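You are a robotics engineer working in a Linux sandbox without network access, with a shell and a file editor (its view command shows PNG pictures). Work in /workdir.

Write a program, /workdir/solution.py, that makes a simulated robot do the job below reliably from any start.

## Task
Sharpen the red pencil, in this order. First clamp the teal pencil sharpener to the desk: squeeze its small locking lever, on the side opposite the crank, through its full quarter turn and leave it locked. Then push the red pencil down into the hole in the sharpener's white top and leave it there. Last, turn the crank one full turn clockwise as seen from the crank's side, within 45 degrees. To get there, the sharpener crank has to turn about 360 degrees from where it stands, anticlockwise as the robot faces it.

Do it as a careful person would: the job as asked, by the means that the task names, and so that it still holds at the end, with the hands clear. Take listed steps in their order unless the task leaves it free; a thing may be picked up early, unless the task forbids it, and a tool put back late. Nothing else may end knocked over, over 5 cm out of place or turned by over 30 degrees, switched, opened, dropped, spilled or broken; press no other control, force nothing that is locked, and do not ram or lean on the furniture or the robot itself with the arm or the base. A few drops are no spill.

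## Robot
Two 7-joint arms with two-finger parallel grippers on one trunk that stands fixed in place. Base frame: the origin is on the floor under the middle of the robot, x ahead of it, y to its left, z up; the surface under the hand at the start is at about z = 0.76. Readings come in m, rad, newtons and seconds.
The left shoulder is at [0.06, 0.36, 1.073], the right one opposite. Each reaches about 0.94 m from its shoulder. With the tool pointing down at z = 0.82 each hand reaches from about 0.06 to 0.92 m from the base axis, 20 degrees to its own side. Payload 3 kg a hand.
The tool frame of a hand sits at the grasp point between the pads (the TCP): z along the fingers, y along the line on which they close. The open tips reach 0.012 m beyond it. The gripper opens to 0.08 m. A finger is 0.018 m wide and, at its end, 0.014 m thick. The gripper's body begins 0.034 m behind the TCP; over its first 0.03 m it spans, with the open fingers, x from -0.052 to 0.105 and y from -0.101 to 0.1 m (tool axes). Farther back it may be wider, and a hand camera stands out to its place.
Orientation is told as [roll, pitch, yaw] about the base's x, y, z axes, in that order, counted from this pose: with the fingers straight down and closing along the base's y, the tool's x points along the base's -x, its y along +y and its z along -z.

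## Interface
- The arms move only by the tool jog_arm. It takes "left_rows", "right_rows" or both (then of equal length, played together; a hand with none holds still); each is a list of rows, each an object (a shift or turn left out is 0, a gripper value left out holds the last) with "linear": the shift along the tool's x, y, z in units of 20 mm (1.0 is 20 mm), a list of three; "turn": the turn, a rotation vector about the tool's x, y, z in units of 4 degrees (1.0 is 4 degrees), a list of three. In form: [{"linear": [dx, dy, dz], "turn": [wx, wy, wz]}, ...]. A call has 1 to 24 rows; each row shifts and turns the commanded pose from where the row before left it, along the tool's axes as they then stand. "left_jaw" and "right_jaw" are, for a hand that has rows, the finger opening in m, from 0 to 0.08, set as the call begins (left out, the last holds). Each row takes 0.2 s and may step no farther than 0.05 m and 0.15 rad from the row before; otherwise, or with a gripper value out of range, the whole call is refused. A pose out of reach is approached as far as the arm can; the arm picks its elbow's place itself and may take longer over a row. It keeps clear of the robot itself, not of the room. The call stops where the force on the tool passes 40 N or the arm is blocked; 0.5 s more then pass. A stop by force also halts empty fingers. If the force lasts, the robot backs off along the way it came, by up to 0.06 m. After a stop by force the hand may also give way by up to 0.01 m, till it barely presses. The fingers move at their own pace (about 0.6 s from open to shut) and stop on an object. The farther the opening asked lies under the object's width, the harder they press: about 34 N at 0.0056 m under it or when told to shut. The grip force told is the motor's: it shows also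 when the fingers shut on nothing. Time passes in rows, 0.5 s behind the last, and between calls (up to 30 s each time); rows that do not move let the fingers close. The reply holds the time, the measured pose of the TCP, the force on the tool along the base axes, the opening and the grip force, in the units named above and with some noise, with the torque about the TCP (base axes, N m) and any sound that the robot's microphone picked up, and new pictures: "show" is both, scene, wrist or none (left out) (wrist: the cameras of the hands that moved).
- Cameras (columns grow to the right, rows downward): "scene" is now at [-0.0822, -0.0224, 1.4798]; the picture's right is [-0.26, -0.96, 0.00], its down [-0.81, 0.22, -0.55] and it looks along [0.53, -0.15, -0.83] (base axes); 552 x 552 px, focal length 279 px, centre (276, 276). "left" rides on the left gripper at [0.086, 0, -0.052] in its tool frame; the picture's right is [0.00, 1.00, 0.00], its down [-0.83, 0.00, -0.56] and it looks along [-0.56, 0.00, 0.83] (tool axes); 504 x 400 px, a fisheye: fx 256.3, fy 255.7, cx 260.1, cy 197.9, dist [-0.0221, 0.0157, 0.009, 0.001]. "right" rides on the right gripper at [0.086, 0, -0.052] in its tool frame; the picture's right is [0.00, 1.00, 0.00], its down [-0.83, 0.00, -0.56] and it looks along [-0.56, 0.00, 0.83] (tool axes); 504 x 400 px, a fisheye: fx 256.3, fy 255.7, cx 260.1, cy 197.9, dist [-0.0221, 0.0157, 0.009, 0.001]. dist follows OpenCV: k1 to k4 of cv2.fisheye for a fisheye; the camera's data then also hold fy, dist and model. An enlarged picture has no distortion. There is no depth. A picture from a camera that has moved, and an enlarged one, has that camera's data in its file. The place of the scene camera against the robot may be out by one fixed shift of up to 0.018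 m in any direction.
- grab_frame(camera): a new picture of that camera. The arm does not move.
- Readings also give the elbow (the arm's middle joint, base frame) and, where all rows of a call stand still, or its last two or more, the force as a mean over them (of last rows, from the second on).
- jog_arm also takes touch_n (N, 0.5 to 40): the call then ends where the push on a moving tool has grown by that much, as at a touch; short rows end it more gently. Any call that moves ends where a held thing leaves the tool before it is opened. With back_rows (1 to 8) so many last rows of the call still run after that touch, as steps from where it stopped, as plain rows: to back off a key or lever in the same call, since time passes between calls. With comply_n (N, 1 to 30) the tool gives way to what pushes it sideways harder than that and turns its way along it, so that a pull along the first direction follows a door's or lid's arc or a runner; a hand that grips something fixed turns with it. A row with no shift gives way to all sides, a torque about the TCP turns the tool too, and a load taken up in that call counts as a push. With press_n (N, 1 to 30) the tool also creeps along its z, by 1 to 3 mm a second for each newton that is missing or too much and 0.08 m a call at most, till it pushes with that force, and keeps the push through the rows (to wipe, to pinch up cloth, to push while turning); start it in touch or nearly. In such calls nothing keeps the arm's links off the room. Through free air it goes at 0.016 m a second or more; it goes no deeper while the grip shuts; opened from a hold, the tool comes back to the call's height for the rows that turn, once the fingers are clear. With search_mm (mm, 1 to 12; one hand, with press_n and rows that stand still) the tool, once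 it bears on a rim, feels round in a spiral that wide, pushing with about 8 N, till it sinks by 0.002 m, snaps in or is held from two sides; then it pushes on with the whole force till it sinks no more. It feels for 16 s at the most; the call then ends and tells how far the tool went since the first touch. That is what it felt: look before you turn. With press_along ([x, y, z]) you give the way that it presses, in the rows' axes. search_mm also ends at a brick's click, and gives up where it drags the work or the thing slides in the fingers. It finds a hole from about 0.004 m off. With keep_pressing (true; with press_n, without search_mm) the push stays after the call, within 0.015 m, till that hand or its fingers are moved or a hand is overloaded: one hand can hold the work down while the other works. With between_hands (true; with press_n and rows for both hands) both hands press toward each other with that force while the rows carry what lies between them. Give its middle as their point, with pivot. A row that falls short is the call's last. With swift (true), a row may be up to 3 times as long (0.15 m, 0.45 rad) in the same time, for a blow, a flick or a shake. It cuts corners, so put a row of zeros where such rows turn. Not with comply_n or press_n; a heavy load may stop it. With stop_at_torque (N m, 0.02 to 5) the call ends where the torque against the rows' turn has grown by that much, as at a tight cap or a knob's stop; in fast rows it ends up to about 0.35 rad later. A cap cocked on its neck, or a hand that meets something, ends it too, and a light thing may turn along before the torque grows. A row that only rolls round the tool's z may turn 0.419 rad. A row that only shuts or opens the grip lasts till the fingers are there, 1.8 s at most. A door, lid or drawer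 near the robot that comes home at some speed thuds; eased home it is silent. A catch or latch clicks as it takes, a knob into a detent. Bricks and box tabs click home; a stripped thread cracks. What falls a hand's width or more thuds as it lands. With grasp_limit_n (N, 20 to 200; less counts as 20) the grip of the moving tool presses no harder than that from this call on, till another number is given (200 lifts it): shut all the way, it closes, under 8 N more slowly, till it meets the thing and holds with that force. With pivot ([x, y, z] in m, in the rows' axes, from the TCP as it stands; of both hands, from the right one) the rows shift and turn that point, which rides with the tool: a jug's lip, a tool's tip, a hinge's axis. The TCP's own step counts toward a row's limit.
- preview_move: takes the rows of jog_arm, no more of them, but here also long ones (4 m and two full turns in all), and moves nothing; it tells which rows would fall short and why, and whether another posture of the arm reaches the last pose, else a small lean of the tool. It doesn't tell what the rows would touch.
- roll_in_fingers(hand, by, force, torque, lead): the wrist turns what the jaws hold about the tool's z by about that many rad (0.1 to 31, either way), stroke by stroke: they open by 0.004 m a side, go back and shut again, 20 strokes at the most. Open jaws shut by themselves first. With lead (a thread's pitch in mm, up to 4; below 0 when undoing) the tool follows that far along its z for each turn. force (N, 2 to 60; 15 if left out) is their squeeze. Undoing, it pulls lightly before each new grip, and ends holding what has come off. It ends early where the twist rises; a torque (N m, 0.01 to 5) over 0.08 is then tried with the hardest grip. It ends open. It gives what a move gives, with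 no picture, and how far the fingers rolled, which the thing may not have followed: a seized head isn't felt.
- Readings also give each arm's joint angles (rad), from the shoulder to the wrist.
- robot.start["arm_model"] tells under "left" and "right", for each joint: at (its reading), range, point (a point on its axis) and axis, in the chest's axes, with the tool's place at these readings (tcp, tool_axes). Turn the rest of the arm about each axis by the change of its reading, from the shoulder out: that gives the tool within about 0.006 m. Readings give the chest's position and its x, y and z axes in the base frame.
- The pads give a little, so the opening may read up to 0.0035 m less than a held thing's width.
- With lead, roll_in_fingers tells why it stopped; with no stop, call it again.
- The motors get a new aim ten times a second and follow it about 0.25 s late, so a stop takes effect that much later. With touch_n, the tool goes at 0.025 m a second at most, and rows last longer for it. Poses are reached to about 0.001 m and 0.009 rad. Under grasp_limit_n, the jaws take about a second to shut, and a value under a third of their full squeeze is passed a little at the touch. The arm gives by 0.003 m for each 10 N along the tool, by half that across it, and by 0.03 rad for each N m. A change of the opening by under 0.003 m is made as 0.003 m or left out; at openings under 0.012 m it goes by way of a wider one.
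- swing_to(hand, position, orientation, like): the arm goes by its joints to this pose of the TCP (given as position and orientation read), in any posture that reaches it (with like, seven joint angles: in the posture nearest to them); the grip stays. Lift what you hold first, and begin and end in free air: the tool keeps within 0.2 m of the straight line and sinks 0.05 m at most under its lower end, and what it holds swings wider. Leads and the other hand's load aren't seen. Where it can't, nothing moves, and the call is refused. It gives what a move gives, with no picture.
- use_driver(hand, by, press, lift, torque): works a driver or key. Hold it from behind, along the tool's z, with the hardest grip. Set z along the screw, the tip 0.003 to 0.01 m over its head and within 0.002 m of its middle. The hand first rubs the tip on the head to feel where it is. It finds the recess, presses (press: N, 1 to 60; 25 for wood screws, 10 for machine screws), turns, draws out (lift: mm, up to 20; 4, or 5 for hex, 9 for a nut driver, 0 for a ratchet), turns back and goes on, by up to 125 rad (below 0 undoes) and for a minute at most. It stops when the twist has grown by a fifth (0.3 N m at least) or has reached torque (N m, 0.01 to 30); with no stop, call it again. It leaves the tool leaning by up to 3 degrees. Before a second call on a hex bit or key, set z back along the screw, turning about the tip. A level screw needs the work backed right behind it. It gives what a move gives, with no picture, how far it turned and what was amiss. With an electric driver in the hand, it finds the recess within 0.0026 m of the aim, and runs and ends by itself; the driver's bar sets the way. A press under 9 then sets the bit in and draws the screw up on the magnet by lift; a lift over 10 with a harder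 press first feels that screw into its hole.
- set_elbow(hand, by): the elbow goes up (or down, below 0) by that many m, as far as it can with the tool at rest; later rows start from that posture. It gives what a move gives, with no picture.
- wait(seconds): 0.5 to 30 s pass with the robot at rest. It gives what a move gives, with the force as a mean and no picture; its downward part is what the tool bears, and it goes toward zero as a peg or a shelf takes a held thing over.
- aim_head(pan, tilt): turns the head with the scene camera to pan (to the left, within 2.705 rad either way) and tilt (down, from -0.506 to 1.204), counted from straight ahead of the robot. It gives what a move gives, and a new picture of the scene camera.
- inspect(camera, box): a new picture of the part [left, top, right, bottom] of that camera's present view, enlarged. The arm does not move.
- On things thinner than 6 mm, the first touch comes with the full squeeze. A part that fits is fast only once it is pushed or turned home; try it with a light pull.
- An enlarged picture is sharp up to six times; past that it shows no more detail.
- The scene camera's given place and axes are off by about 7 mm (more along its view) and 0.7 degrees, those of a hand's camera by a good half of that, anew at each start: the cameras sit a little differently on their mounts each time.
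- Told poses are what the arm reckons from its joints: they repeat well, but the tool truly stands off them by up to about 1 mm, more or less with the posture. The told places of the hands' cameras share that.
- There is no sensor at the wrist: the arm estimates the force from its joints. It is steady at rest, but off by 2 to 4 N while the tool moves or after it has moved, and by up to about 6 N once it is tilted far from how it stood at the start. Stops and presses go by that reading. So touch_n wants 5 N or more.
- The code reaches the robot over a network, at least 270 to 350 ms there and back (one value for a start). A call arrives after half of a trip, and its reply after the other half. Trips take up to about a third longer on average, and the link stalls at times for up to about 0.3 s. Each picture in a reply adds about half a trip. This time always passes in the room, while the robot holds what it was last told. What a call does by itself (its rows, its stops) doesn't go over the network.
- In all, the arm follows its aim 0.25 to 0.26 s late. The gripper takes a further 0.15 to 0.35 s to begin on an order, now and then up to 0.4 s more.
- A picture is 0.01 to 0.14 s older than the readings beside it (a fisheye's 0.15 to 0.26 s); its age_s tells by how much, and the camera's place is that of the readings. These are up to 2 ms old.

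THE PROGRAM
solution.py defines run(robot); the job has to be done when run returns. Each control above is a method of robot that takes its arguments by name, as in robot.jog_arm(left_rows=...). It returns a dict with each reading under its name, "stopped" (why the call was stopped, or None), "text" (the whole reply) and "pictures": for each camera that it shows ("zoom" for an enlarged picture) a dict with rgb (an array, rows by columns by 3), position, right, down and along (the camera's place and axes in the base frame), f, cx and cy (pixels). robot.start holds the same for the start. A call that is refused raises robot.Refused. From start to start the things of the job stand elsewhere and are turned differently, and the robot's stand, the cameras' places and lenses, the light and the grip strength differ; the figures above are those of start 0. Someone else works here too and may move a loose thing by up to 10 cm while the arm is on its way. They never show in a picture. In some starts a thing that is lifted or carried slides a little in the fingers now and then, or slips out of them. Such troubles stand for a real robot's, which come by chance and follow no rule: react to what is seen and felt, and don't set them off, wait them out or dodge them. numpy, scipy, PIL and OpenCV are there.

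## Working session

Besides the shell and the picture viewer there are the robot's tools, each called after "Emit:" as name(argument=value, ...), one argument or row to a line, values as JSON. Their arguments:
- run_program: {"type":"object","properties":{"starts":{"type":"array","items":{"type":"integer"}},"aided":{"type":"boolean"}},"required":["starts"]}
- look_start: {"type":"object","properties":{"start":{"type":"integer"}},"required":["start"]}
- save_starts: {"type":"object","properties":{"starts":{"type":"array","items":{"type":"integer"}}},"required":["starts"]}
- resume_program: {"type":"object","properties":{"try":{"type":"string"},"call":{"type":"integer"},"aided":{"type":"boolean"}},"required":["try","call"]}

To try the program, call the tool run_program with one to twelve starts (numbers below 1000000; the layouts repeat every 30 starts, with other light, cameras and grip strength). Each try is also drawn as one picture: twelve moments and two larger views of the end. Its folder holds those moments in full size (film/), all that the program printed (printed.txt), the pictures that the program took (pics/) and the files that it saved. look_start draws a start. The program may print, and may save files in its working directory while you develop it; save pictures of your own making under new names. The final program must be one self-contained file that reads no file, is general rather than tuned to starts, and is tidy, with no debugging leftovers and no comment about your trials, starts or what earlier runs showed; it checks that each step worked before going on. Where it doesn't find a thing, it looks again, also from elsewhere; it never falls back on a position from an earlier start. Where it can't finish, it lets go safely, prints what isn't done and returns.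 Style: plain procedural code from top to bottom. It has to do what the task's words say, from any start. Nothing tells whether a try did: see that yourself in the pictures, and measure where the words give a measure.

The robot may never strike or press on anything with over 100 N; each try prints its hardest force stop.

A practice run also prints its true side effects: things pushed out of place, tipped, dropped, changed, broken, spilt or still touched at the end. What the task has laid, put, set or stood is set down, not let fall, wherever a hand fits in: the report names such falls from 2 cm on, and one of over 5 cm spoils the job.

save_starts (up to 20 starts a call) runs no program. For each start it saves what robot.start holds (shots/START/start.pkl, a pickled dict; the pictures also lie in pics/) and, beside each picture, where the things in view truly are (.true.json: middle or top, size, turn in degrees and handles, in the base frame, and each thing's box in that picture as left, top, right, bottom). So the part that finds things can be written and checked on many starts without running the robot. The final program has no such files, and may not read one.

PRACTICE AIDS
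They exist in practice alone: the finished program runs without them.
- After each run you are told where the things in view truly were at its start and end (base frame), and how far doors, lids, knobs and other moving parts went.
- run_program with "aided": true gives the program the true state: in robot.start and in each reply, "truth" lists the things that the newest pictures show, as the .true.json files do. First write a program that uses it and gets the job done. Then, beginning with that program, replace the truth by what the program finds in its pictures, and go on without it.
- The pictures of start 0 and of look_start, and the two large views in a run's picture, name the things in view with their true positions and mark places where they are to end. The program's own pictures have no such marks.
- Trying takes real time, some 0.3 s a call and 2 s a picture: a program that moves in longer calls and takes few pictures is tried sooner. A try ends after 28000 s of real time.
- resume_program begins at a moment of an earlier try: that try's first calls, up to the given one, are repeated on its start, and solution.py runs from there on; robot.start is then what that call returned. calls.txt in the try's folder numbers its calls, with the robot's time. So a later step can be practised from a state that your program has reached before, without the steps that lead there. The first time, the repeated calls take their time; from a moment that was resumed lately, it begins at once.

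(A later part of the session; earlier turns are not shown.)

Emit:
run_program(
  starts=[91,111,117,93,14,2],
  aided=true,
)

```text
start 91: the program ran to its end; ended at 152 s after 58 calls; force stops 0; side effects: sharpener was pushed out of place; picture: runs/025_start91/film.png
truly, at the start (base frame, m): suction lever middle [0.68, -0.117, 0.803], turned to 0.0 degrees (shut 0.0, open 90.0); coloured pencil middle [0.415, -0.289, 0.763], turned -111.0 degrees; sharpener hole top [0.636, -0.126, 0.845], turned -79.0 degrees; sharpener crank middle [0.585, -0.136, 0.851], turned to 0.0 degrees (shut 0.0, open 360.0); desk lamp middle [0.865, 0.025, 0.988], turned -20.0 degrees; coloured pencil middle [0.45, -0.451, 0.763], turned 90.0 degrees; pencil sharpener middle [0.636, -0.126, 0.82], turned -79.0 degrees; reading record card middle [0.56, -0.345, 0.76], turned -90.0 degrees; scribbled card middle [0.6, 0.26, 0.76], its own corners [[0.544, 0.309, 0.76], [0.583, 0.188, 0.76], [0.656, 0.211, 0.76], [0.617, 0.332, 0.76]], 100% lying open; notepad middle [0.56, -0.49, 0.764], turned -88.0 degrees; coloured pencil middle [0.38, -0.501, 0.763], turned 90.0 degrees; shavings tray middle [0.634, -0.115, 0.789], turned -79.0 degrees; rubber stamp middle [0.67, -0.27, 0.799], turned -78.0 degrees; dial middle [0.74, -0.16, 0.808], turned to 0.0 degrees (shut 0.0, open 355.0); music box lid middle [0.699, -0.6, 0.85], turned to -0.0 degrees (shut 0.0, open 100.0); felt board eraser middle [0.555, -0.61, 0.776], turned 8.0 degrees
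truly, at the end (base frame, m): suction lever middle [0.624, -0.042, 0.782], turned to 90.0 degrees (shut 0.0, open 90.0); coloured pencil middle [0.415, -0.289, 0.763], turned -111.0 degrees; sharpener hole top [0.601, -0.086, 0.845], turned -54.0 degrees; sharpener crank middle [0.559, -0.117, 0.851], turned to 1.0 degrees (shut 0.0, open 360.0); the mystery of the old mill cover middle [0.462, 0.468, 0.804], turned to -0.0 degrees (shut 0.0, open 178.0); paperback book middle [0.462, 0.468, 0.799], turned -49.0 degrees; coloured pencil middle [0.45, -0.451, 0.763], turned 90.0 degrees; coloured pencil middle [0.38, -0.501, 0.763], turned 90.0 degrees; hattie and the kite cover middle [0.46, 0.466, 0.794], turned to -0.0 degrees (shut 0.0, open 178.0); tied bunch of flowers middle [0.326, 0.658, 0.993], turned 0.0 degrees; paperback book middle [0.46, 0.466, 0.787], turned -49.0 degrees; paperback book middle [0.46, 0.466, 0.778], turned -49.0 degrees; puzzle club cover middle [0.459, 0.465, 0.775], turned to -0.0 degrees (shut 0.0, open 178.0); paperback book middle [0.459, 0.465, 0.772], turned -48.0 degrees; the lilac summer cover middle [0.458, 0.464, 0.769], turned to -0.0 degrees (shut 0.0, open 178.0); paperback book middle [0.457, 0.464, 0.764], turned -49.0 degrees
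truly, parts that move: suction lever turns from 0 (shut) to 90 (open) degrees: 0 at the start, 0 to 90 on the way, 90 at the end; sharpener crank turns from 0 (shut) to 360 (open) degrees: 0 at the start, 0 to 1 on the way, 1 at the end; dial turns from 0 (shut) to 355 (open) degrees: 0 at the start, 0 to 0 on the way, 0 at the end; music box lid turns from 0 (shut) to 100 (open) degrees: -0 at the start, -0 to -0 on the way, -0 at the end; the mystery of the old mill cover turns from 0 (shut) to 178 (open) degrees: -0 at the start, -0 to -0 on the way, -0 at the end; hattie and the kite cover turns from 0 (shut) to 178 (open) degrees: -0 at the start, -0 to -0 on the way, -0 at the end; puzzle club cover turns from 0 (shut) to 178 (open) degrees: -0 at the start, -0 to -0 on the way, -0 at the end; the lilac summer cover turns from 0 (shut) to 178 (open) degrees: -0 at the start, -0 to -0 on the way, -0 at the end
6 true {'name': 'sharpener hole', 'top': [0.636, -0.126, 0.845], 'size': [0.01, 0.01], 'yaw': -79.0} 0
6 true {'name': 'sharpener hole', 'top': [0.636, -0.126, 0.845], 'size': [0.01, 0.01], 'yaw': -79.0} 0
6 move left 0.7222 z[-0.26  0.   -0.97] yaw11
47 cap 0.0573 32.9
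51 moved [-0.1, -1.6, -1.2] [-0.0, 0.0, ([0.609, -0.099, 0.82], -57.0, 0)]
61 true {'name': 'sharpener hole', 'top': [0.609, -0.099, 0.845], 'size': [0.01, 0.01], 'yaw': -57.0} 0
61 lever 1.841 left 0.4676 z[-0.5   0.   -0.87] yaw33
74 push 1.207 desk0.3 arm0.2 roomB0.6 z[ 0.53  0.29 -0.8 ] yaw-147 [ 0.47  0.99  0.03  1.16  0.71  1.12 -2.54]
88 cap 0.0573 33.3
93 pushed 1.2 [2.1, -6.4, 4.9] [ 0.82 -2.4   4.26]
109 pressed True [-5.0, 4.1, 22.2] [ 2.12  0.   -2.94] [90.0, 0.4, ([0.61, -0.084, 0.827], -56.0, 9)]
126 true {'name': 'sharpener hole', 'top': [0.606, -0.093, 0.845], 'size': [0.01, 0.01], 'yaw': -54.0} 90
138 shove [-5.4  7.6 -0.1] [0.5, -1.5, 0.7]
140 shove [-7.2  9.3 -0.4] [2.4, -2.8, 0.4]
141 shove [-9.4 12.5 -0.3] [1.7, -1.4, 1.2]
142 shove [-11.   14.3  -0.1] [2.7, -2.2, 3.5]
143 shove [-12.2  16.9   0.2] [1.7, -1.4, 3.6]
152 true {'name': 'sharpener hole', 'top': [0.601, -0.086, 0.845], 'size': [0.01, 0.01], 'yaw': -54.0} 90
Not done: putting the pencil in, turning the crank (end).

start 111: the program ran to its end; ended at 194 s after 81 calls; force stops 0; side effects: sharpener was pushed out of place; picture: runs/025_start111/film.png
truly, at the start (base frame, m): suction lever middle [0.688, 0.111, 0.803], turned to 0.0 degrees (shut 0.0, open 90.0); coloured pencil middle [0.335, -0.021, 0.763], turned 86.0 degrees; sharpener hole top [0.643, 0.109, 0.845], turned -87.0 degrees; sharpener crank middle [0.591, 0.107, 0.851], turned to 0.0 degrees (shut 0.0, open 360.0); the mystery of the old mill cover middle [0.462, 0.468, 0.804], turned to -0.0 degrees (shut 0.0, open 178.0); paperback book middle [0.462, 0.468, 0.799], turned -49.0 degrees; hattie and the kite cover middle [0.46, 0.466, 0.794], turned to -0.0 degrees (shut 0.0, open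 178.0); paperback book middle [0.46, 0.466, 0.787], turned -49.0 degrees; scribbled card middle [0.6, 0.26, 0.76], its own corners [[0.544, 0.309, 0.76], [0.583, 0.188, 0.76], [0.656, 0.211, 0.76], [0.617, 0.332, 0.76]], 100% lying open; paperback book middle [0.46, 0.466, 0.778], turned -49.0 degrees; tied bunch of flowers middle [0.326, 0.658, 0.993], turned 0.0 degrees; puzzle club cover middle [0.459, 0.465, 0.775], turned to -0.0 degrees (shut 0.0, open 178.0); paperback book middle [0.459, 0.465, 0.772], turned -48.0 degrees; pencil sharpener middle [0.643, 0.109, 0.82], turned -87.0 degrees; the lilac summer cover middle [0.458, 0.464, 0.769], turned to -0.0 degrees (shut 0.0, open 178.0); paperback book middle [0.457, 0.464, 0.764], turned -49.0 degrees
truly, at the end (base frame, m): suction lever middle [0.629, 0.134, 0.782], turned to 90.0 degrees (shut 0.0, open 90.0); coloured pencil middle [0.335, -0.021, 0.763], turned 86.0 degrees; sharpener hole top [0.608, 0.09, 0.845], turned -51.0 degrees; sharpener crank middle [0.568, 0.057, 0.851], turned to 0.9 degrees (shut 0.0, open 360.0); the mystery of the old mill cover middle [0.462, 0.468, 0.804], turned to -0.0 degrees (shut 0.0, open 178.0); coloured pencil middle [0.45, -0.451, 0.763], turned 90.0 degrees; coloured pencil middle [0.38, -0.501, 0.763], turned 90.0 degrees; paperback book middle [0.462, 0.468, 0.799], turned -49.0 degrees; hattie and the kite cover middle [0.46, 0.466, 0.794], turned to -0.0 degrees (shut 0.0, open 178.0); tied bunch of flowers middle [0.326, 0.658, 0.993], turned 0.0 degrees; paperback book middle [0.46, 0.466, 0.787], turned -49.0 degrees; paperback book middle [0.46, 0.466, 0.778], turned -49.0 degrees; puzzle club cover middle [0.459, 0.465, 0.775], turned to -0.0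 degrees (shut 0.0, open 178.0); paperback book middle [0.459, 0.465, 0.772], turned -48.0 degrees; the lilac summer cover middle [0.458, 0.464, 0.769], turned to -0.0 degrees (shut 0.0, open 178.0); paperback book middle [0.457, 0.464, 0.764], turned -49.0 degrees
truly, parts that move: suction lever turns from 0 (shut) to 90 (open) degrees: 0 at the start, 0 to 90 on the way, 90 at the end; sharpener crank turns from 0 (shut) to 360 (open) degrees: 0 at the start, 0 to 0.9 on the way, 0.9 at the end; the mystery of the old mill cover turns from 0 (shut) to 178 (open) degrees: -0 at the start, -0 to -0 on the way, -0 at the end; hattie and the kite cover turns from 0 (shut) to 178 (open) degrees: -0 at the start, -0 to -0 on the way, -0 at the end; puzzle club cover turns from 0 (shut) to 178 (open) degrees: -0 at the start, -0 to -0 on the way, -0 at the end; the lilac summer cover turns from 0 (shut) to 178 (open) degrees: -0 at the start, -0 to -0 on the way, -0 at the end; dial turns from 0 (shut) to 355 (open) degrees: 0 at the start, 0 to 0 on the way, 0 at the end
6 true {'name': 'sharpener hole', 'top': [0.643, 0.109, 0.845], 'size': [0.01, 0.01], 'yaw': -87.0} 0
6 true {'name': 'sharpener hole', 'top': [0.643, 0.109, 0.845], 'size': [0.01, 0.01], 'yaw': -87.0} 0
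6 move left 0.7222 z[ 0.26  0.   -0.97] yaw-177
50 cap 0.0572 28
53 moved [1.3, 7.8, 6.0] [-0.0, 0.3, ([0.617, 0.083, 0.82], -65.0, 0)]
64 true {'name': 'sharpener hole', 'top': [0.617, 0.083, 0.845], 'size': [0.01, 0.01], 'yaw': -65.0} 0
64 lever 0.9604 left 0.4572 z[-0.5   0.   -0.87] yaw25
76 push 0.6348 arm0.4 z[ 0.51  0.16 -0.84] yaw-171 [ 0.26  0.89  0.03  1.28  0.47  1.32 -2.98]
89 cap 0.0572 28
94 pushed 0.5 [4.2, -4.3, 8.0] [ 2.05 -2.7   4.06]
112 pressed False [0.0, 2.6, 1.3] [  0.55   0.1  -17.04] [90.0, 0.7, ([0.614, 0.084, 0.82], -50.0, 0)]
131 true {'name': 'sharpener hole', 'top': [0.613, 0.084, 0.845], 'size': [0.01, 0.01], 'yaw': -50.0} 90
131 lever 0.7485 left 0.4541 z[-0.5   0.   -0.87] yaw40
131 push 0.06562  z[ 0.67 -0.   -0.74] yaw40 [0.22 0.95 0.   1.19 0.56 1.51 0.73]
148 pushed 1.4 [-0.3, 2.2, 3.3] [-0.15 -0.96  1.36]
159 pressed True [-1.3, 11.3, 24.0] [ 3.35  5.24 -4.84] [90.0, 0.7, ([0.622, 0.106, 0.834], -49.0, 20)]
168 true {'name': 'sharpener hole', 'top': [0.612, 0.084, 0.845], 'size': [0.01, 0.01], 'yaw': -51.0} 90
181 shove [-4.8  6.5  0.3] [0.4, -0.2, 1.3]
182 shove [-7.2  8.9  0.3] [1.0, 0.3, 0.7]
183 shove [-8.8 10.9  0.3] [1.7, -1.5, 2.4]
184 shove [-10.5  13.6   0.2] [0.9, -1.3, 2.9]
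185 shove [-12.4  16.    0.7] [2.3, -3.0, 2.6]
193 true {'name': 'sharpener hole', 'top': [0.608, 0.09, 0.845], 'size': [0.01, 0.01], 'yaw': -51.0} 90
Not done: putting the pencil in, turning the crank (end).

start 117: the program ran to its end; ended at 145 s after 55 calls; force stops 0; side effects: none; picture: runs/025_start117/film.png
truly, at the start (base frame, m): suction lever middle [0.619, 0.02, 0.803], turned to 0.0 degrees (shut 0.0, open 90.0); coloured pencil middle [0.31, -0.078, 0.763], turned 61.0 degrees; sharpener hole top [0.653, -0.009, 0.845], turned 49.0 degrees; sharpener crank middle [0.692, -0.043, 0.851], turned to 0.0 degrees (shut 0.0, open 360.0); rubber stamp middle [0.72, -0.27, 0.799], turned -78.0 degrees; reading record card middle [0.61, -0.345, 0.76], turned -90.0 degrees; pencil sharpener middle [0.653, -0.009, 0.82], turned 49.0 degrees; dial middle [0.79, -0.16, 0.808], turned to 0.0 degrees (shut 0.0, open 355.0); coloured pencil middle [0.5, -0.451, 0.763], turned 90.0 degrees; scribbled card middle [0.65, 0.26, 0.76], its own corners [[0.594, 0.309, 0.76], [0.633, 0.188, 0.76], [0.706, 0.211, 0.76], [0.667, 0.332, 0.76]], 100% lying open; reading timer middle [0.79, -0.16, 0.777], turned -90.0 degrees; shavings tray middle [0.646, -0.017, 0.789], turned 49.0 degrees; notepad middle [0.61, -0.49, 0.764], turned -88.0 degrees; ink pad middle [0.784, -0.37, 0.767], turned 0.0 degrees; coin middle [0.73, -0.46, 0.761], turned 0.0 degrees; coloured pencil middle [0.43, -0.501, 0.763], turned 90.0 degrees
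truly, at the end (base frame, m): suction lever middle [0.574, 0.02, 0.782], turned to 90.0 degrees (shut 0.0, open 90.0); coloured pencil middle [0.31, -0.078, 0.763], turned 61.0 degrees; sharpener hole top [0.613, -0.009, 0.845], turned 28.0 degrees; sharpener crank middle [0.638, -0.055, 0.851], turned to -0.1 degrees (shut 0.0, open 360.0); coloured pencil middle [0.43, -0.501, 0.763], turned 90.0 degrees; tied bunch of flowers middle [0.376, 0.658, 0.993], turned 0.0 degrees; the mystery of the old mill cover middle [0.512, 0.468, 0.804], turned to -0.0 degrees (shut 0.0, open 178.0); coloured pencil middle [0.5, -0.451, 0.763], turned 90.0 degrees; paperback book middle [0.512, 0.468, 0.799], turned -49.0 degrees; hattie and the kite cover middle [0.51, 0.466, 0.794], turned to -0.0 degrees (shut 0.0, open 178.0); paperback book middle [0.51, 0.466, 0.787], turned -49.0 degrees; paperback book middle [0.51, 0.466, 0.778], turned -49.0 degrees; puzzle club cover middle [0.509, 0.465, 0.775], turned to -0.0 degrees (shut 0.0, open 178.0); paperback book middle [0.509, 0.465, 0.772], turned -48.0 degrees; the lilac summer cover middle [0.508, 0.464, 0.769], turned to -0.0 degrees (shut 0.0, open 178.0); paperback book middle [0.507, 0.464, 0.764], turned -49.0 degrees
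truly, parts that move: suction lever turns from 0 (shut) to 90 (open) degrees: 0 at the start, 0 to 90 on the way, 90 at the end; sharpener crank turns from 0 (shut) to 360 (open) degrees: 0 at the start, -0.1 to 0 on the way, -0.1 at the end; dial turns from 0 (shut) to 355 (open) degrees: 0 at the start, 0 to 0 on the way, 0 at the end; the mystery of the old mill cover turns from 0 (shut) to 178 (open) degrees: -0 at the start, -0 to -0 on the way, -0 at the end; hattie and the kite cover turns from 0 (shut) to 178 (open) degrees: -0 at the start, -0 to -0 on the way, -0 at the end; puzzle club cover turns from 0 (shut) to 178 (open) degrees: -0 at the start, -0 to -0 on the way, -0 at the end; the lilac summer cover turns from 0 (shut) to 178 (open) degrees: -0 at the start, -0 to -0 on the way, -0 at the end; ink pad lid turns from 0 (shut) to 180 (open) degrees: 180 at the start, 180 to 180 on the way, 180 at the end
6 true {'name': 'sharpener hole', 'top': [0.653, -0.009, 0.845], 'size': [0.01, 0.01], 'yaw': 49.0} 0
6 true {'name': 'sharpener hole', 'top': [0.653, -0.009, 0.845], 'size': [0.01, 0.01], 'yaw': 49.0} 0
6 move left 0.7222 z[ 0.26  0.   -0.97] yaw-41
46 cap 0.0571 20.1
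50 moved [-1.5, 0.3, -2.4] [-0.0, 0.0, ([0.615, -0.009, 0.82], 27.0, 0)]
60 true {'name': 'sharpener hole', 'top': [0.615, -0.009, 0.845], 'size': [0.01, 0.01], 'yaw': 27.0} 0
60 lever 1.087 left 0.7058 z[-0.71  0.   -0.71] yaw117
74 push 0.5049 arm0.4 z[ 0.51  0.16 -0.84] yaw-79 [ 0.49  0.49  0.12  2.09  1.45  0.06 -2.31]
85 cap 0.0573 20.2
90 pushed 2.2 [1.4, 5.9, 3.8] [0.88 1.79 2.06]
102 pressed True [-2.8, 6.6, 22.5] [ 0.88  0.99 -0.64] [90.0, -0.1, ([0.613, -0.009, 0.82], 28.0, 0)]
119 true {'name': 'sharpener hole', 'top': [0.613, -0.009, 0.845], 'size': [0.01, 0.01], 'yaw': 28.0} 90
131 shove [ 8.2  4.2 -0.6] [-0.4, 1.7, 0.2]
132 shove [ 9.8  5.7 -0.2] [-3.9, -1.8, 1.5]
133 shove [ 9.8  5.8 -0.5] [-13.7, -7.1, 3.7]
134 shove [ 9.9  5.7 -1.2] [-19.4, -11.4, 4.1]
136 shove [10.4  5.9 -1. ] [-27.9, -14.5, 6.8]
144 true {'name': 'sharpener hole', 'top': [0.613, -0.009, 0.845], 'size': [0.01, 0.01], 'yaw': 28.0} 90
Not done: putting the pencil in, turning the crank (end).

start 93: the program ran to its end; ended at 99 s after 46 calls; force stops 0; side effects: none; picture: runs/025_start93/film.png
truly, at the start (base frame, m): suction lever middle [0.627, -0.045, 0.803], turned to 0.0 degrees (shut 0.0, open 90.0); coloured pencil middle [0.39, 0.052, 0.763], turned -156.0 degrees; sharpener hole top [0.658, -0.013, 0.845], turned 136.0 degrees; sharpener crank middle [0.694, 0.024, 0.851], turned to 0.0 degrees (shut 0.0, open 360.0); scribbled card middle [0.65, 0.21, 0.76], its own corners [[0.594, 0.259, 0.76], [0.633, 0.138, 0.76], [0.706, 0.161, 0.76], [0.667, 0.282, 0.76]], 100% lying open; pencil sharpener middle [0.658, -0.013, 0.82], turned 136.0 degrees; shavings tray middle [0.666, -0.021, 0.789], turned 136.0 degrees; rubber stamp middle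 [0.72, -0.32, 0.799], turned -78.0 degrees; the mystery of the old mill cover middle [0.512, 0.418, 0.804], turned to -0.0 degrees (shut 0.0, open 178.0); reading record card middle [0.61, -0.395, 0.76], turned -90.0 degrees; paperback book middle [0.512, 0.418, 0.799], turned -49.0 degrees; hattie and the kite cover middle [0.51, 0.416, 0.794], turned to -0.0 degrees (shut 0.0, open 178.0); paperback book middle [0.51, 0.416, 0.787], turned -49.0 degrees; dial middle [0.79, -0.21, 0.808], turned to 0.0 degrees (shut 0.0, open 355.0); paperback book middle [0.51, 0.416, 0.778], turned -49.0 degrees; puzzle club cover middle [0.509, 0.415, 0.775], turned to -0.0 degrees (shut 0.0, open 178.0)
truly, at the end (base frame, m): suction lever middle [0.655, -0.069, 0.782], turned to 90.0 degrees (shut 0.0, open 90.0); coloured pencil middle [0.39, 0.052, 0.763], turned -156.0 degrees; sharpener hole top [0.668, -0.021, 0.845], turned 140.0 degrees; sharpener crank middle [0.701, 0.019, 0.851], turned to -0.6 degrees (shut 0.0, open 360.0); tied bunch of flowers middle [0.376, 0.608, 0.993], turned 0.0 degrees; the mystery of the old mill cover middle [0.512, 0.418, 0.804], turned to -0.0 degrees (shut 0.0, open 178.0); paperback book middle [0.512, 0.418, 0.799], turned -49.0 degrees; hattie and the kite cover middle [0.51, 0.416, 0.794], turned to -0.0 degrees (shut 0.0, open 178.0); paperback book middle [0.51, 0.416, 0.787], turned -49.0 degrees; paperback book middle [0.51, 0.416, 0.778], turned -49.0 degrees; puzzle club cover middle [0.509, 0.415, 0.775], turned to -0.0 degrees (shut 0.0, open 178.0); paperback book middle [0.509, 0.415, 0.772], turned -48.0 degrees; coloured pencil middle [0.43, -0.551, 0.763], turned 90.0 degrees; the lilac summer cover middle [0.508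, 0.414, 0.769], turned to -0.0 degrees (shut 0.0, open 178.0); coloured pencil middle [0.5, -0.501, 0.763], turned 90.0 degrees; paperback book middle [0.507, 0.414, 0.764], turned -49.0 degrees
truly, parts that move: suction lever turns from 0 (shut) to 90 (open) degrees: 0 at the start, 0 to 90 on the way, 90 at the end; sharpener crank turns from 0 (shut) to 360 (open) degrees: 0 at the start, -0.6 to 0 on the way, -0.6 at the end; the mystery of the old mill cover turns from 0 (shut) to 178 (open) degrees: -0 at the start, -0 to -0 on the way, -0 at the end; hattie and the kite cover turns from 0 (shut) to 178 (open) degrees: -0 at the start, -0 to -0 on the way, -0 at the end; dial turns from 0 (shut) to 355 (open) degrees: 0 at the start, 0 to 0 on the way, 0 at the end; puzzle club cover turns from 0 (shut) to 178 (open) degrees: -0 at the start, -0 to -0 on the way, -0 at the end; the lilac summer cover turns from 0 (shut) to 178 (open) degrees: -0 at the start, -0 to -0 on the way, -0 at the end; ink pad lid turns from 0 (shut) to 180 (open) degrees: 180 at the start, 180 to 180 on the way, 180 at the end
6 true {'name': 'sharpener hole', 'top': [0.658, -0.013, 0.845], 'size': [0.01, 0.01], 'yaw': 136.0} 0
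6 true {'name': 'sharpener hole', 'top': [0.658, -0.013, 0.845], 'size': [0.01, 0.01], 'yaw': 136.0} 0
6 lever 1.104 right 0.7112 z[-0.71  0.   -0.71] yaw-134
25 push 0.4876 arm0.3 z[ 0.51  0.16 -0.84] yaw30 [ 0.54  0.46  0.05  2.12  1.33  0.26 -1.13]
36 cap 0.0573 21.2
41 pushed -2.3 [-5.9, 2.1, 5.4] [-1.52  1.68  2.56]
55 pressed True [-4.4, -4.2, 21.3] [ 1.28 -2.12 -2.44] [90.0, -0.1, ([0.66, -0.019, 0.823], 141.0, 4)]
72 true {'name': 'sharpener hole', 'top': [0.66, -0.015, 0.845], 'size': [0.01, 0.01], 'yaw': 140.0} 90
86 shove [ 7.4 -6.7  0.4] [0.4, 1.1, 0.4]
86 shove [ 9.2 -7.9  0.4] [-1.8, 2.7, 1.2]
88 shove [11.3 -9.7  0.6] [-1.5, 2.3, 1.2]
88 shove [ 14.  -12.    0.5] [-1.7, 1.7, 0.7]
90 shove [ 15.7 -14.    0.4] [-1.2, 1.6, 0.3]
98 true {'name': 'sharpener hole', 'top': [0.668, -0.021, 0.845], 'size': [0.01, 0.01], 'yaw': 140.0} 90
Not done: putting the pencil in, turning the crank (end).

start 14: the program ran to its end; ended at 161 s after 63 calls; force stops 0; side effects: none; picture: runs/025_start14/film.png
truly, at the start (base frame, m): suction lever middle [0.668, 0.003, 0.803], turned to 0.0 degrees (shut 0.0, open 90.0); coloured pencil middle [0.288, -0.11, 0.763], turned -114.0 degrees; sharpener hole top [0.625, 0.016, 0.845], turned -107.0 degrees; sharpener crank middle [0.575, 0.031, 0.851], turned to 0.0 degrees (shut 0.0, open 360.0); pencil sharpener middle [0.625, 0.016, 0.82], turned -107.0 degrees; scribbled card middle [0.6, 0.26, 0.76], its own corners [[0.544, 0.309, 0.76], [0.583, 0.188, 0.76], [0.656, 0.211, 0.76], [0.617, 0.332, 0.76]], 100% lying open; dial middle [0.74, -0.16, 0.808], turned to 0.0 degrees (shut 0.0, open 355.0); the mystery of the old mill cover middle [0.462, 0.468, 0.804], turned to -0.0 degrees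 (shut 0.0, open 178.0); rubber stamp middle [0.67, -0.27, 0.799], turned -78.0 degrees; paperback book middle [0.462, 0.468, 0.799], turned -49.0 degrees; shavings tray middle [0.628, 0.027, 0.789], turned -107.0 degrees; hattie and the kite cover middle [0.46, 0.466, 0.794], turned to -0.0 degrees (shut 0.0, open 178.0); paperback book middle [0.46, 0.466, 0.787], turned -49.0 degrees; paperback book middle [0.46, 0.466, 0.778], turned -49.0 degrees; puzzle club cover middle [0.459, 0.465, 0.775], turned to -0.0 degrees (shut 0.0, open 178.0); reading timer middle [0.74, -0.16, 0.777], turned -90.0 degrees
truly, at the end (base frame, m): coloured pencil middle [0.288, -0.11, 0.763], turned -114.0 degrees; sharpener hole top [0.584, 0.011, 0.845], turned -82.0 degrees; sharpener crank middle [0.532, 0.004, 0.851], turned to 0.5 degrees (shut 0.0, open 360.0); the mystery of the old mill cover middle [0.462, 0.468, 0.804], turned to -0.0 degrees (shut 0.0, open 178.0); coloured pencil middle [0.45, -0.451, 0.763], turned 90.0 degrees; paperback book middle [0.462, 0.468, 0.799], turned -49.0 degrees; coloured pencil middle [0.38, -0.501, 0.763], turned 90.0 degrees; hattie and the kite cover middle [0.46, 0.466, 0.794], turned to -0.0 degrees (shut 0.0, open 178.0); tied bunch of flowers middle [0.326, 0.658, 0.993], turned 0.0 degrees; paperback book middle [0.46, 0.466, 0.787], turned -49.0 degrees; paperback book middle [0.46, 0.466, 0.778], turned -49.0 degrees; puzzle club cover middle [0.459, 0.465, 0.775], turned to -0.0 degrees (shut 0.0, open 178.0); paperback book middle [0.459, 0.465, 0.772], turned -48.0 degrees; the lilac summer cover middle [0.458, 0.464, 0.769], turned to -0.0 degrees (shut 0.0, open 178.0); paperback book middle [0.457, 0.464, 0.764],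 turned -49.0 degrees; notepad middle [0.56, -0.49, 0.764], turned -88.0 degrees
truly, parts that move: suction lever turns from 0 (shut) to 90 (open) degrees: 0 at the start, 0 to 90 on the way, 90 at the end; sharpener crank turns from 0 (shut) to 360 (open) degrees: 0 at the start, 0 to 0.5 on the way, 0.5 at the end; dial turns from 0 (shut) to 355 (open) degrees: 0 at the start, 0 to 0 on the way, 0 at the end; the mystery of the old mill cover turns from 0 (shut) to 178 (open) degrees: -0 at the start, -0 to -0 on the way, -0 at the end; hattie and the kite cover turns from 0 (shut) to 178 (open) degrees: -0 at the start, -0 to -0 on the way, -0 at the end; puzzle club cover turns from 0 (shut) to 178 (open) degrees: -0 at the start, -0 to -0 on the way, -0 at the end; the lilac summer cover turns from 0 (shut) to 178 (open) degrees: -0 at the start, -0 to -0 on the way, -0 at the end; ink pad lid turns from 0 (shut) to 180 (open) degrees: 180 at the start, 180 to 180 on the way, 180 at the end
5 true {'name': 'sharpener hole', 'top': [0.625, 0.016, 0.845], 'size': [0.01, 0.01], 'yaw': -107.0} 0
5 true {'name': 'sharpener hole', 'top': [0.625, 0.016, 0.845], 'size': [0.01, 0.01], 'yaw': -107.0} 0
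5 move left 0.7227 z[-0.26 -0.   -0.97] yaw163
50 cap 0.0572 28.1
54 moved [-1.8, 0.5, -2.6] [0.0, 0.0, ([0.587, 0.016, 0.821], -85.0, 0)]
66 true {'name': 'sharpener hole', 'top': [0.587, 0.015, 0.845], 'size': [0.01, 0.01], 'yaw': -85.0} 0
66 lever 1.573 left 0.4975 z[-0.5   0.   -0.87] yaw5
79 push 1.202 desk0.3 arm0.7 z[ 0.53  0.29 -0.8 ] yaw-175 [ 0.38  1.    0.03  1.1   0.51  1.45 -2.92]
92 cap 0.0572 28.7
97 pushed -1.5 [-2.1, -9.1, 6.2] [ 1.25 -3.24  3.96]
113 pressed True [-4.0, 0.5, 18.8] [ 3.15  0.96 -5.64] [90.0, 0.4, ([0.592, 0.026, 0.827], -82.0, 9)]
132 true {'name': 'sharpener hole', 'top': [0.583, 0.02, 0.845], 'size': [0.01, 0.01], 'yaw': -82.0} 90
145 shove [ 1.7 -9.4  0.6] [0.0, 0.5, -0.6]
146 shove [  1.3 -11.4   1.2] [0.0, 3.4, 1.1]
147 shove [  2.  -14.3   0.5] [0.6, 3.1, 0.9]
148 shove [  2.5 -17.7   0.6] [-0.1, 2.3, 1.1]
149 shove [  3.  -20.8   0.9] [-1.4, 2.7, 0.5]
161 true {'name': 'sharpener hole', 'top': [0.584, 0.011, 0.845], 'size': [0.01, 0.01], 'yaw': -82.0} 90
Not done: putting the pencil in, turning the crank (end).

start 2: the program ran to its end; ended at 98 s after 48 calls; force stops 0; side effects: none; picture: runs/025_start2/film.png
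truly, at the start (base frame, m): suction lever middle [0.631, 0.045, 0.803], turned to 0.0 degrees (shut 0.0, open 90.0); coloured pencil middle [0.328, -0.179, 0.763], turned 156.0 degrees; sharpener hole top [0.637, 0.089, 0.845], turned 173.0 degrees; sharpener crank middle [0.644, 0.141, 0.851], turned to 0.0 degrees (shut 0.0, open 360.0); pencil sharpener middle [0.637, 0.089, 0.82], turned 173.0 degrees; rubber stamp middle [0.67, -0.22, 0.799], turned -78.0 degrees; dial middle [0.74, -0.11, 0.808], turned to 0.0 degrees (shut 0.0, open 355.0); scribbled card middle [0.6, 0.31, 0.76], its own corners [[0.544, 0.359, 0.76], [0.583, 0.238, 0.76], [0.656, 0.261, 0.76], [0.617, 0.382, 0.76]], 100% lying open; reading timer middle [0.74, -0.11, 0.777], turned -90.0 degrees; reading record card middle [0.56, -0.295, 0.76], turned -90.0 degrees
truly, at the end (base frame, m): suction lever middle [0.669, 0.047, 0.782], turned to 90.0 degrees (shut 0.0, open 90.0); coloured pencil middle [0.328, -0.179, 0.763], turned 156.0 degrees; sharpener hole top [0.65, 0.092, 0.845], turned 178.0 degrees; sharpener crank middle [0.652, 0.144, 0.851], turned to -0.1 degrees (shut 0.0, open 360.0); coloured pencil middle [0.38, -0.451, 0.763], turned 90.0 degrees; coloured pencil middle [0.45, -0.401, 0.763], turned 90.0 degrees; the mystery of the old mill cover middle [0.462, 0.518, 0.804], turned to -0.0 degrees (shut 0.0, open 178.0); paperback book middle [0.462, 0.518, 0.799], turned -49.0 degrees; hattie and the kite cover middle [0.46, 0.516, 0.794], turned to -0.0 degrees (shut 0.0, open 178.0); notepad middle [0.56, -0.44, 0.764], turned -88.0 degrees; paperback book middle [0.46, 0.516, 0.787], turned -49.0 degrees; paperback book middle [0.46, 0.516, 0.778], turned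 -49.0 degrees; puzzle club cover middle [0.459, 0.515, 0.775], turned to -0.0 degrees (shut 0.0, open 178.0); felt board eraser middle [0.555, -0.56, 0.776], turned 8.0 degrees; paperback book middle [0.459, 0.515, 0.772], turned -48.0 degrees; the lilac summer cover middle [0.458, 0.514, 0.769], turned to -0.0 degrees (shut 0.0, open 178.0)
truly, parts that move: suction lever turns from 0 (shut) to 90 (open) degrees: 0 at the start, 0 to 90 on the way, 90 at the end; sharpener crank turns from 0 (shut) to 360 (open) degrees: 0 at the start, -0.1 to 0.3 on the way, -0.1 at the end; dial turns from 0 (shut) to 355 (open) degrees: 0 at the start, 0 to 0 on the way, 0 at the end; the mystery of the old mill cover turns from 0 (shut) to 178 (open) degrees: -0 at the start, -0 to -0 on the way, -0 at the end; hattie and the kite cover turns from 0 (shut) to 178 (open) degrees: -0 at the start, -0 to -0 on the way, -0 at the end; puzzle club cover turns from 0 (shut) to 178 (open) degrees: -0 at the start, -0 to -0 on the way, -0 at the end; the lilac summer cover turns from 0 (shut) to 178 (open) degrees: -0 at the start, -0 to -0 on the way, -0 at the end; ink pad lid turns from 0 (shut) to 180 (open) degrees: 180 at the start, 180 to 180 on the way, 180 at the end
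6 true {'name': 'sharpener hole', 'top': [0.637, 0.089, 0.845], 'size': [0.01, 0.01], 'yaw': 173.0} 0
6 true {'name': 'sharpener hole', 'top': [0.637, 0.089, 0.845], 'size': [0.01, 0.01], 'yaw': 173.0} 0
6 lever 1.329 right 0.6452 z[-0.71  0.   -0.71] yaw-97
23 push 0.859 shp0.2 desk0.2 arm0.4 z[ 0.53 -0.   -0.85] yaw83 [ 0.55  0.56  0.04  1.93  1.02  0.47 -1.76]
34 cap 0.0572 31
39 pushed 0.8 [-7.0, -0.3, 5.7] [-0.57  1.13  4.16]
56 pressed True [-4.0, -3.4, 21.2] [ 3.63 -1.77 -2.84] [90.0, 0.2, ([0.643, 0.088, 0.824], 177.0, 5)]
72 true {'name': 'sharpener hole', 'top': [0.641, 0.093, 0.845], 'size': [0.01, 0.01], 'yaw': 178.0} 90
84 shove [ 9.3  0.  -0.4] [0.4, -1.5, 1.6]
85 shove [11.8 -0.5 -0.5] [-2.1, -2.0, 2.1]
86 shove [14.7 -0.1 -0.4] [-2.1, -0.9, 1.6]
87 shove [17.2 -0.1 -0.4] [-3.0, -1.0, 2.4]
88 shove [20.5  0.  -0.1] [-2.7, -0.7, 1.9]
97 true {'name': 'sharpener hole', 'top': [0.65, 0.092, 0.845], 'size': [0.01, 0.01], 'yaw': 178.0} 90
Not done: putting the pencil in, turning the crank (end).
```

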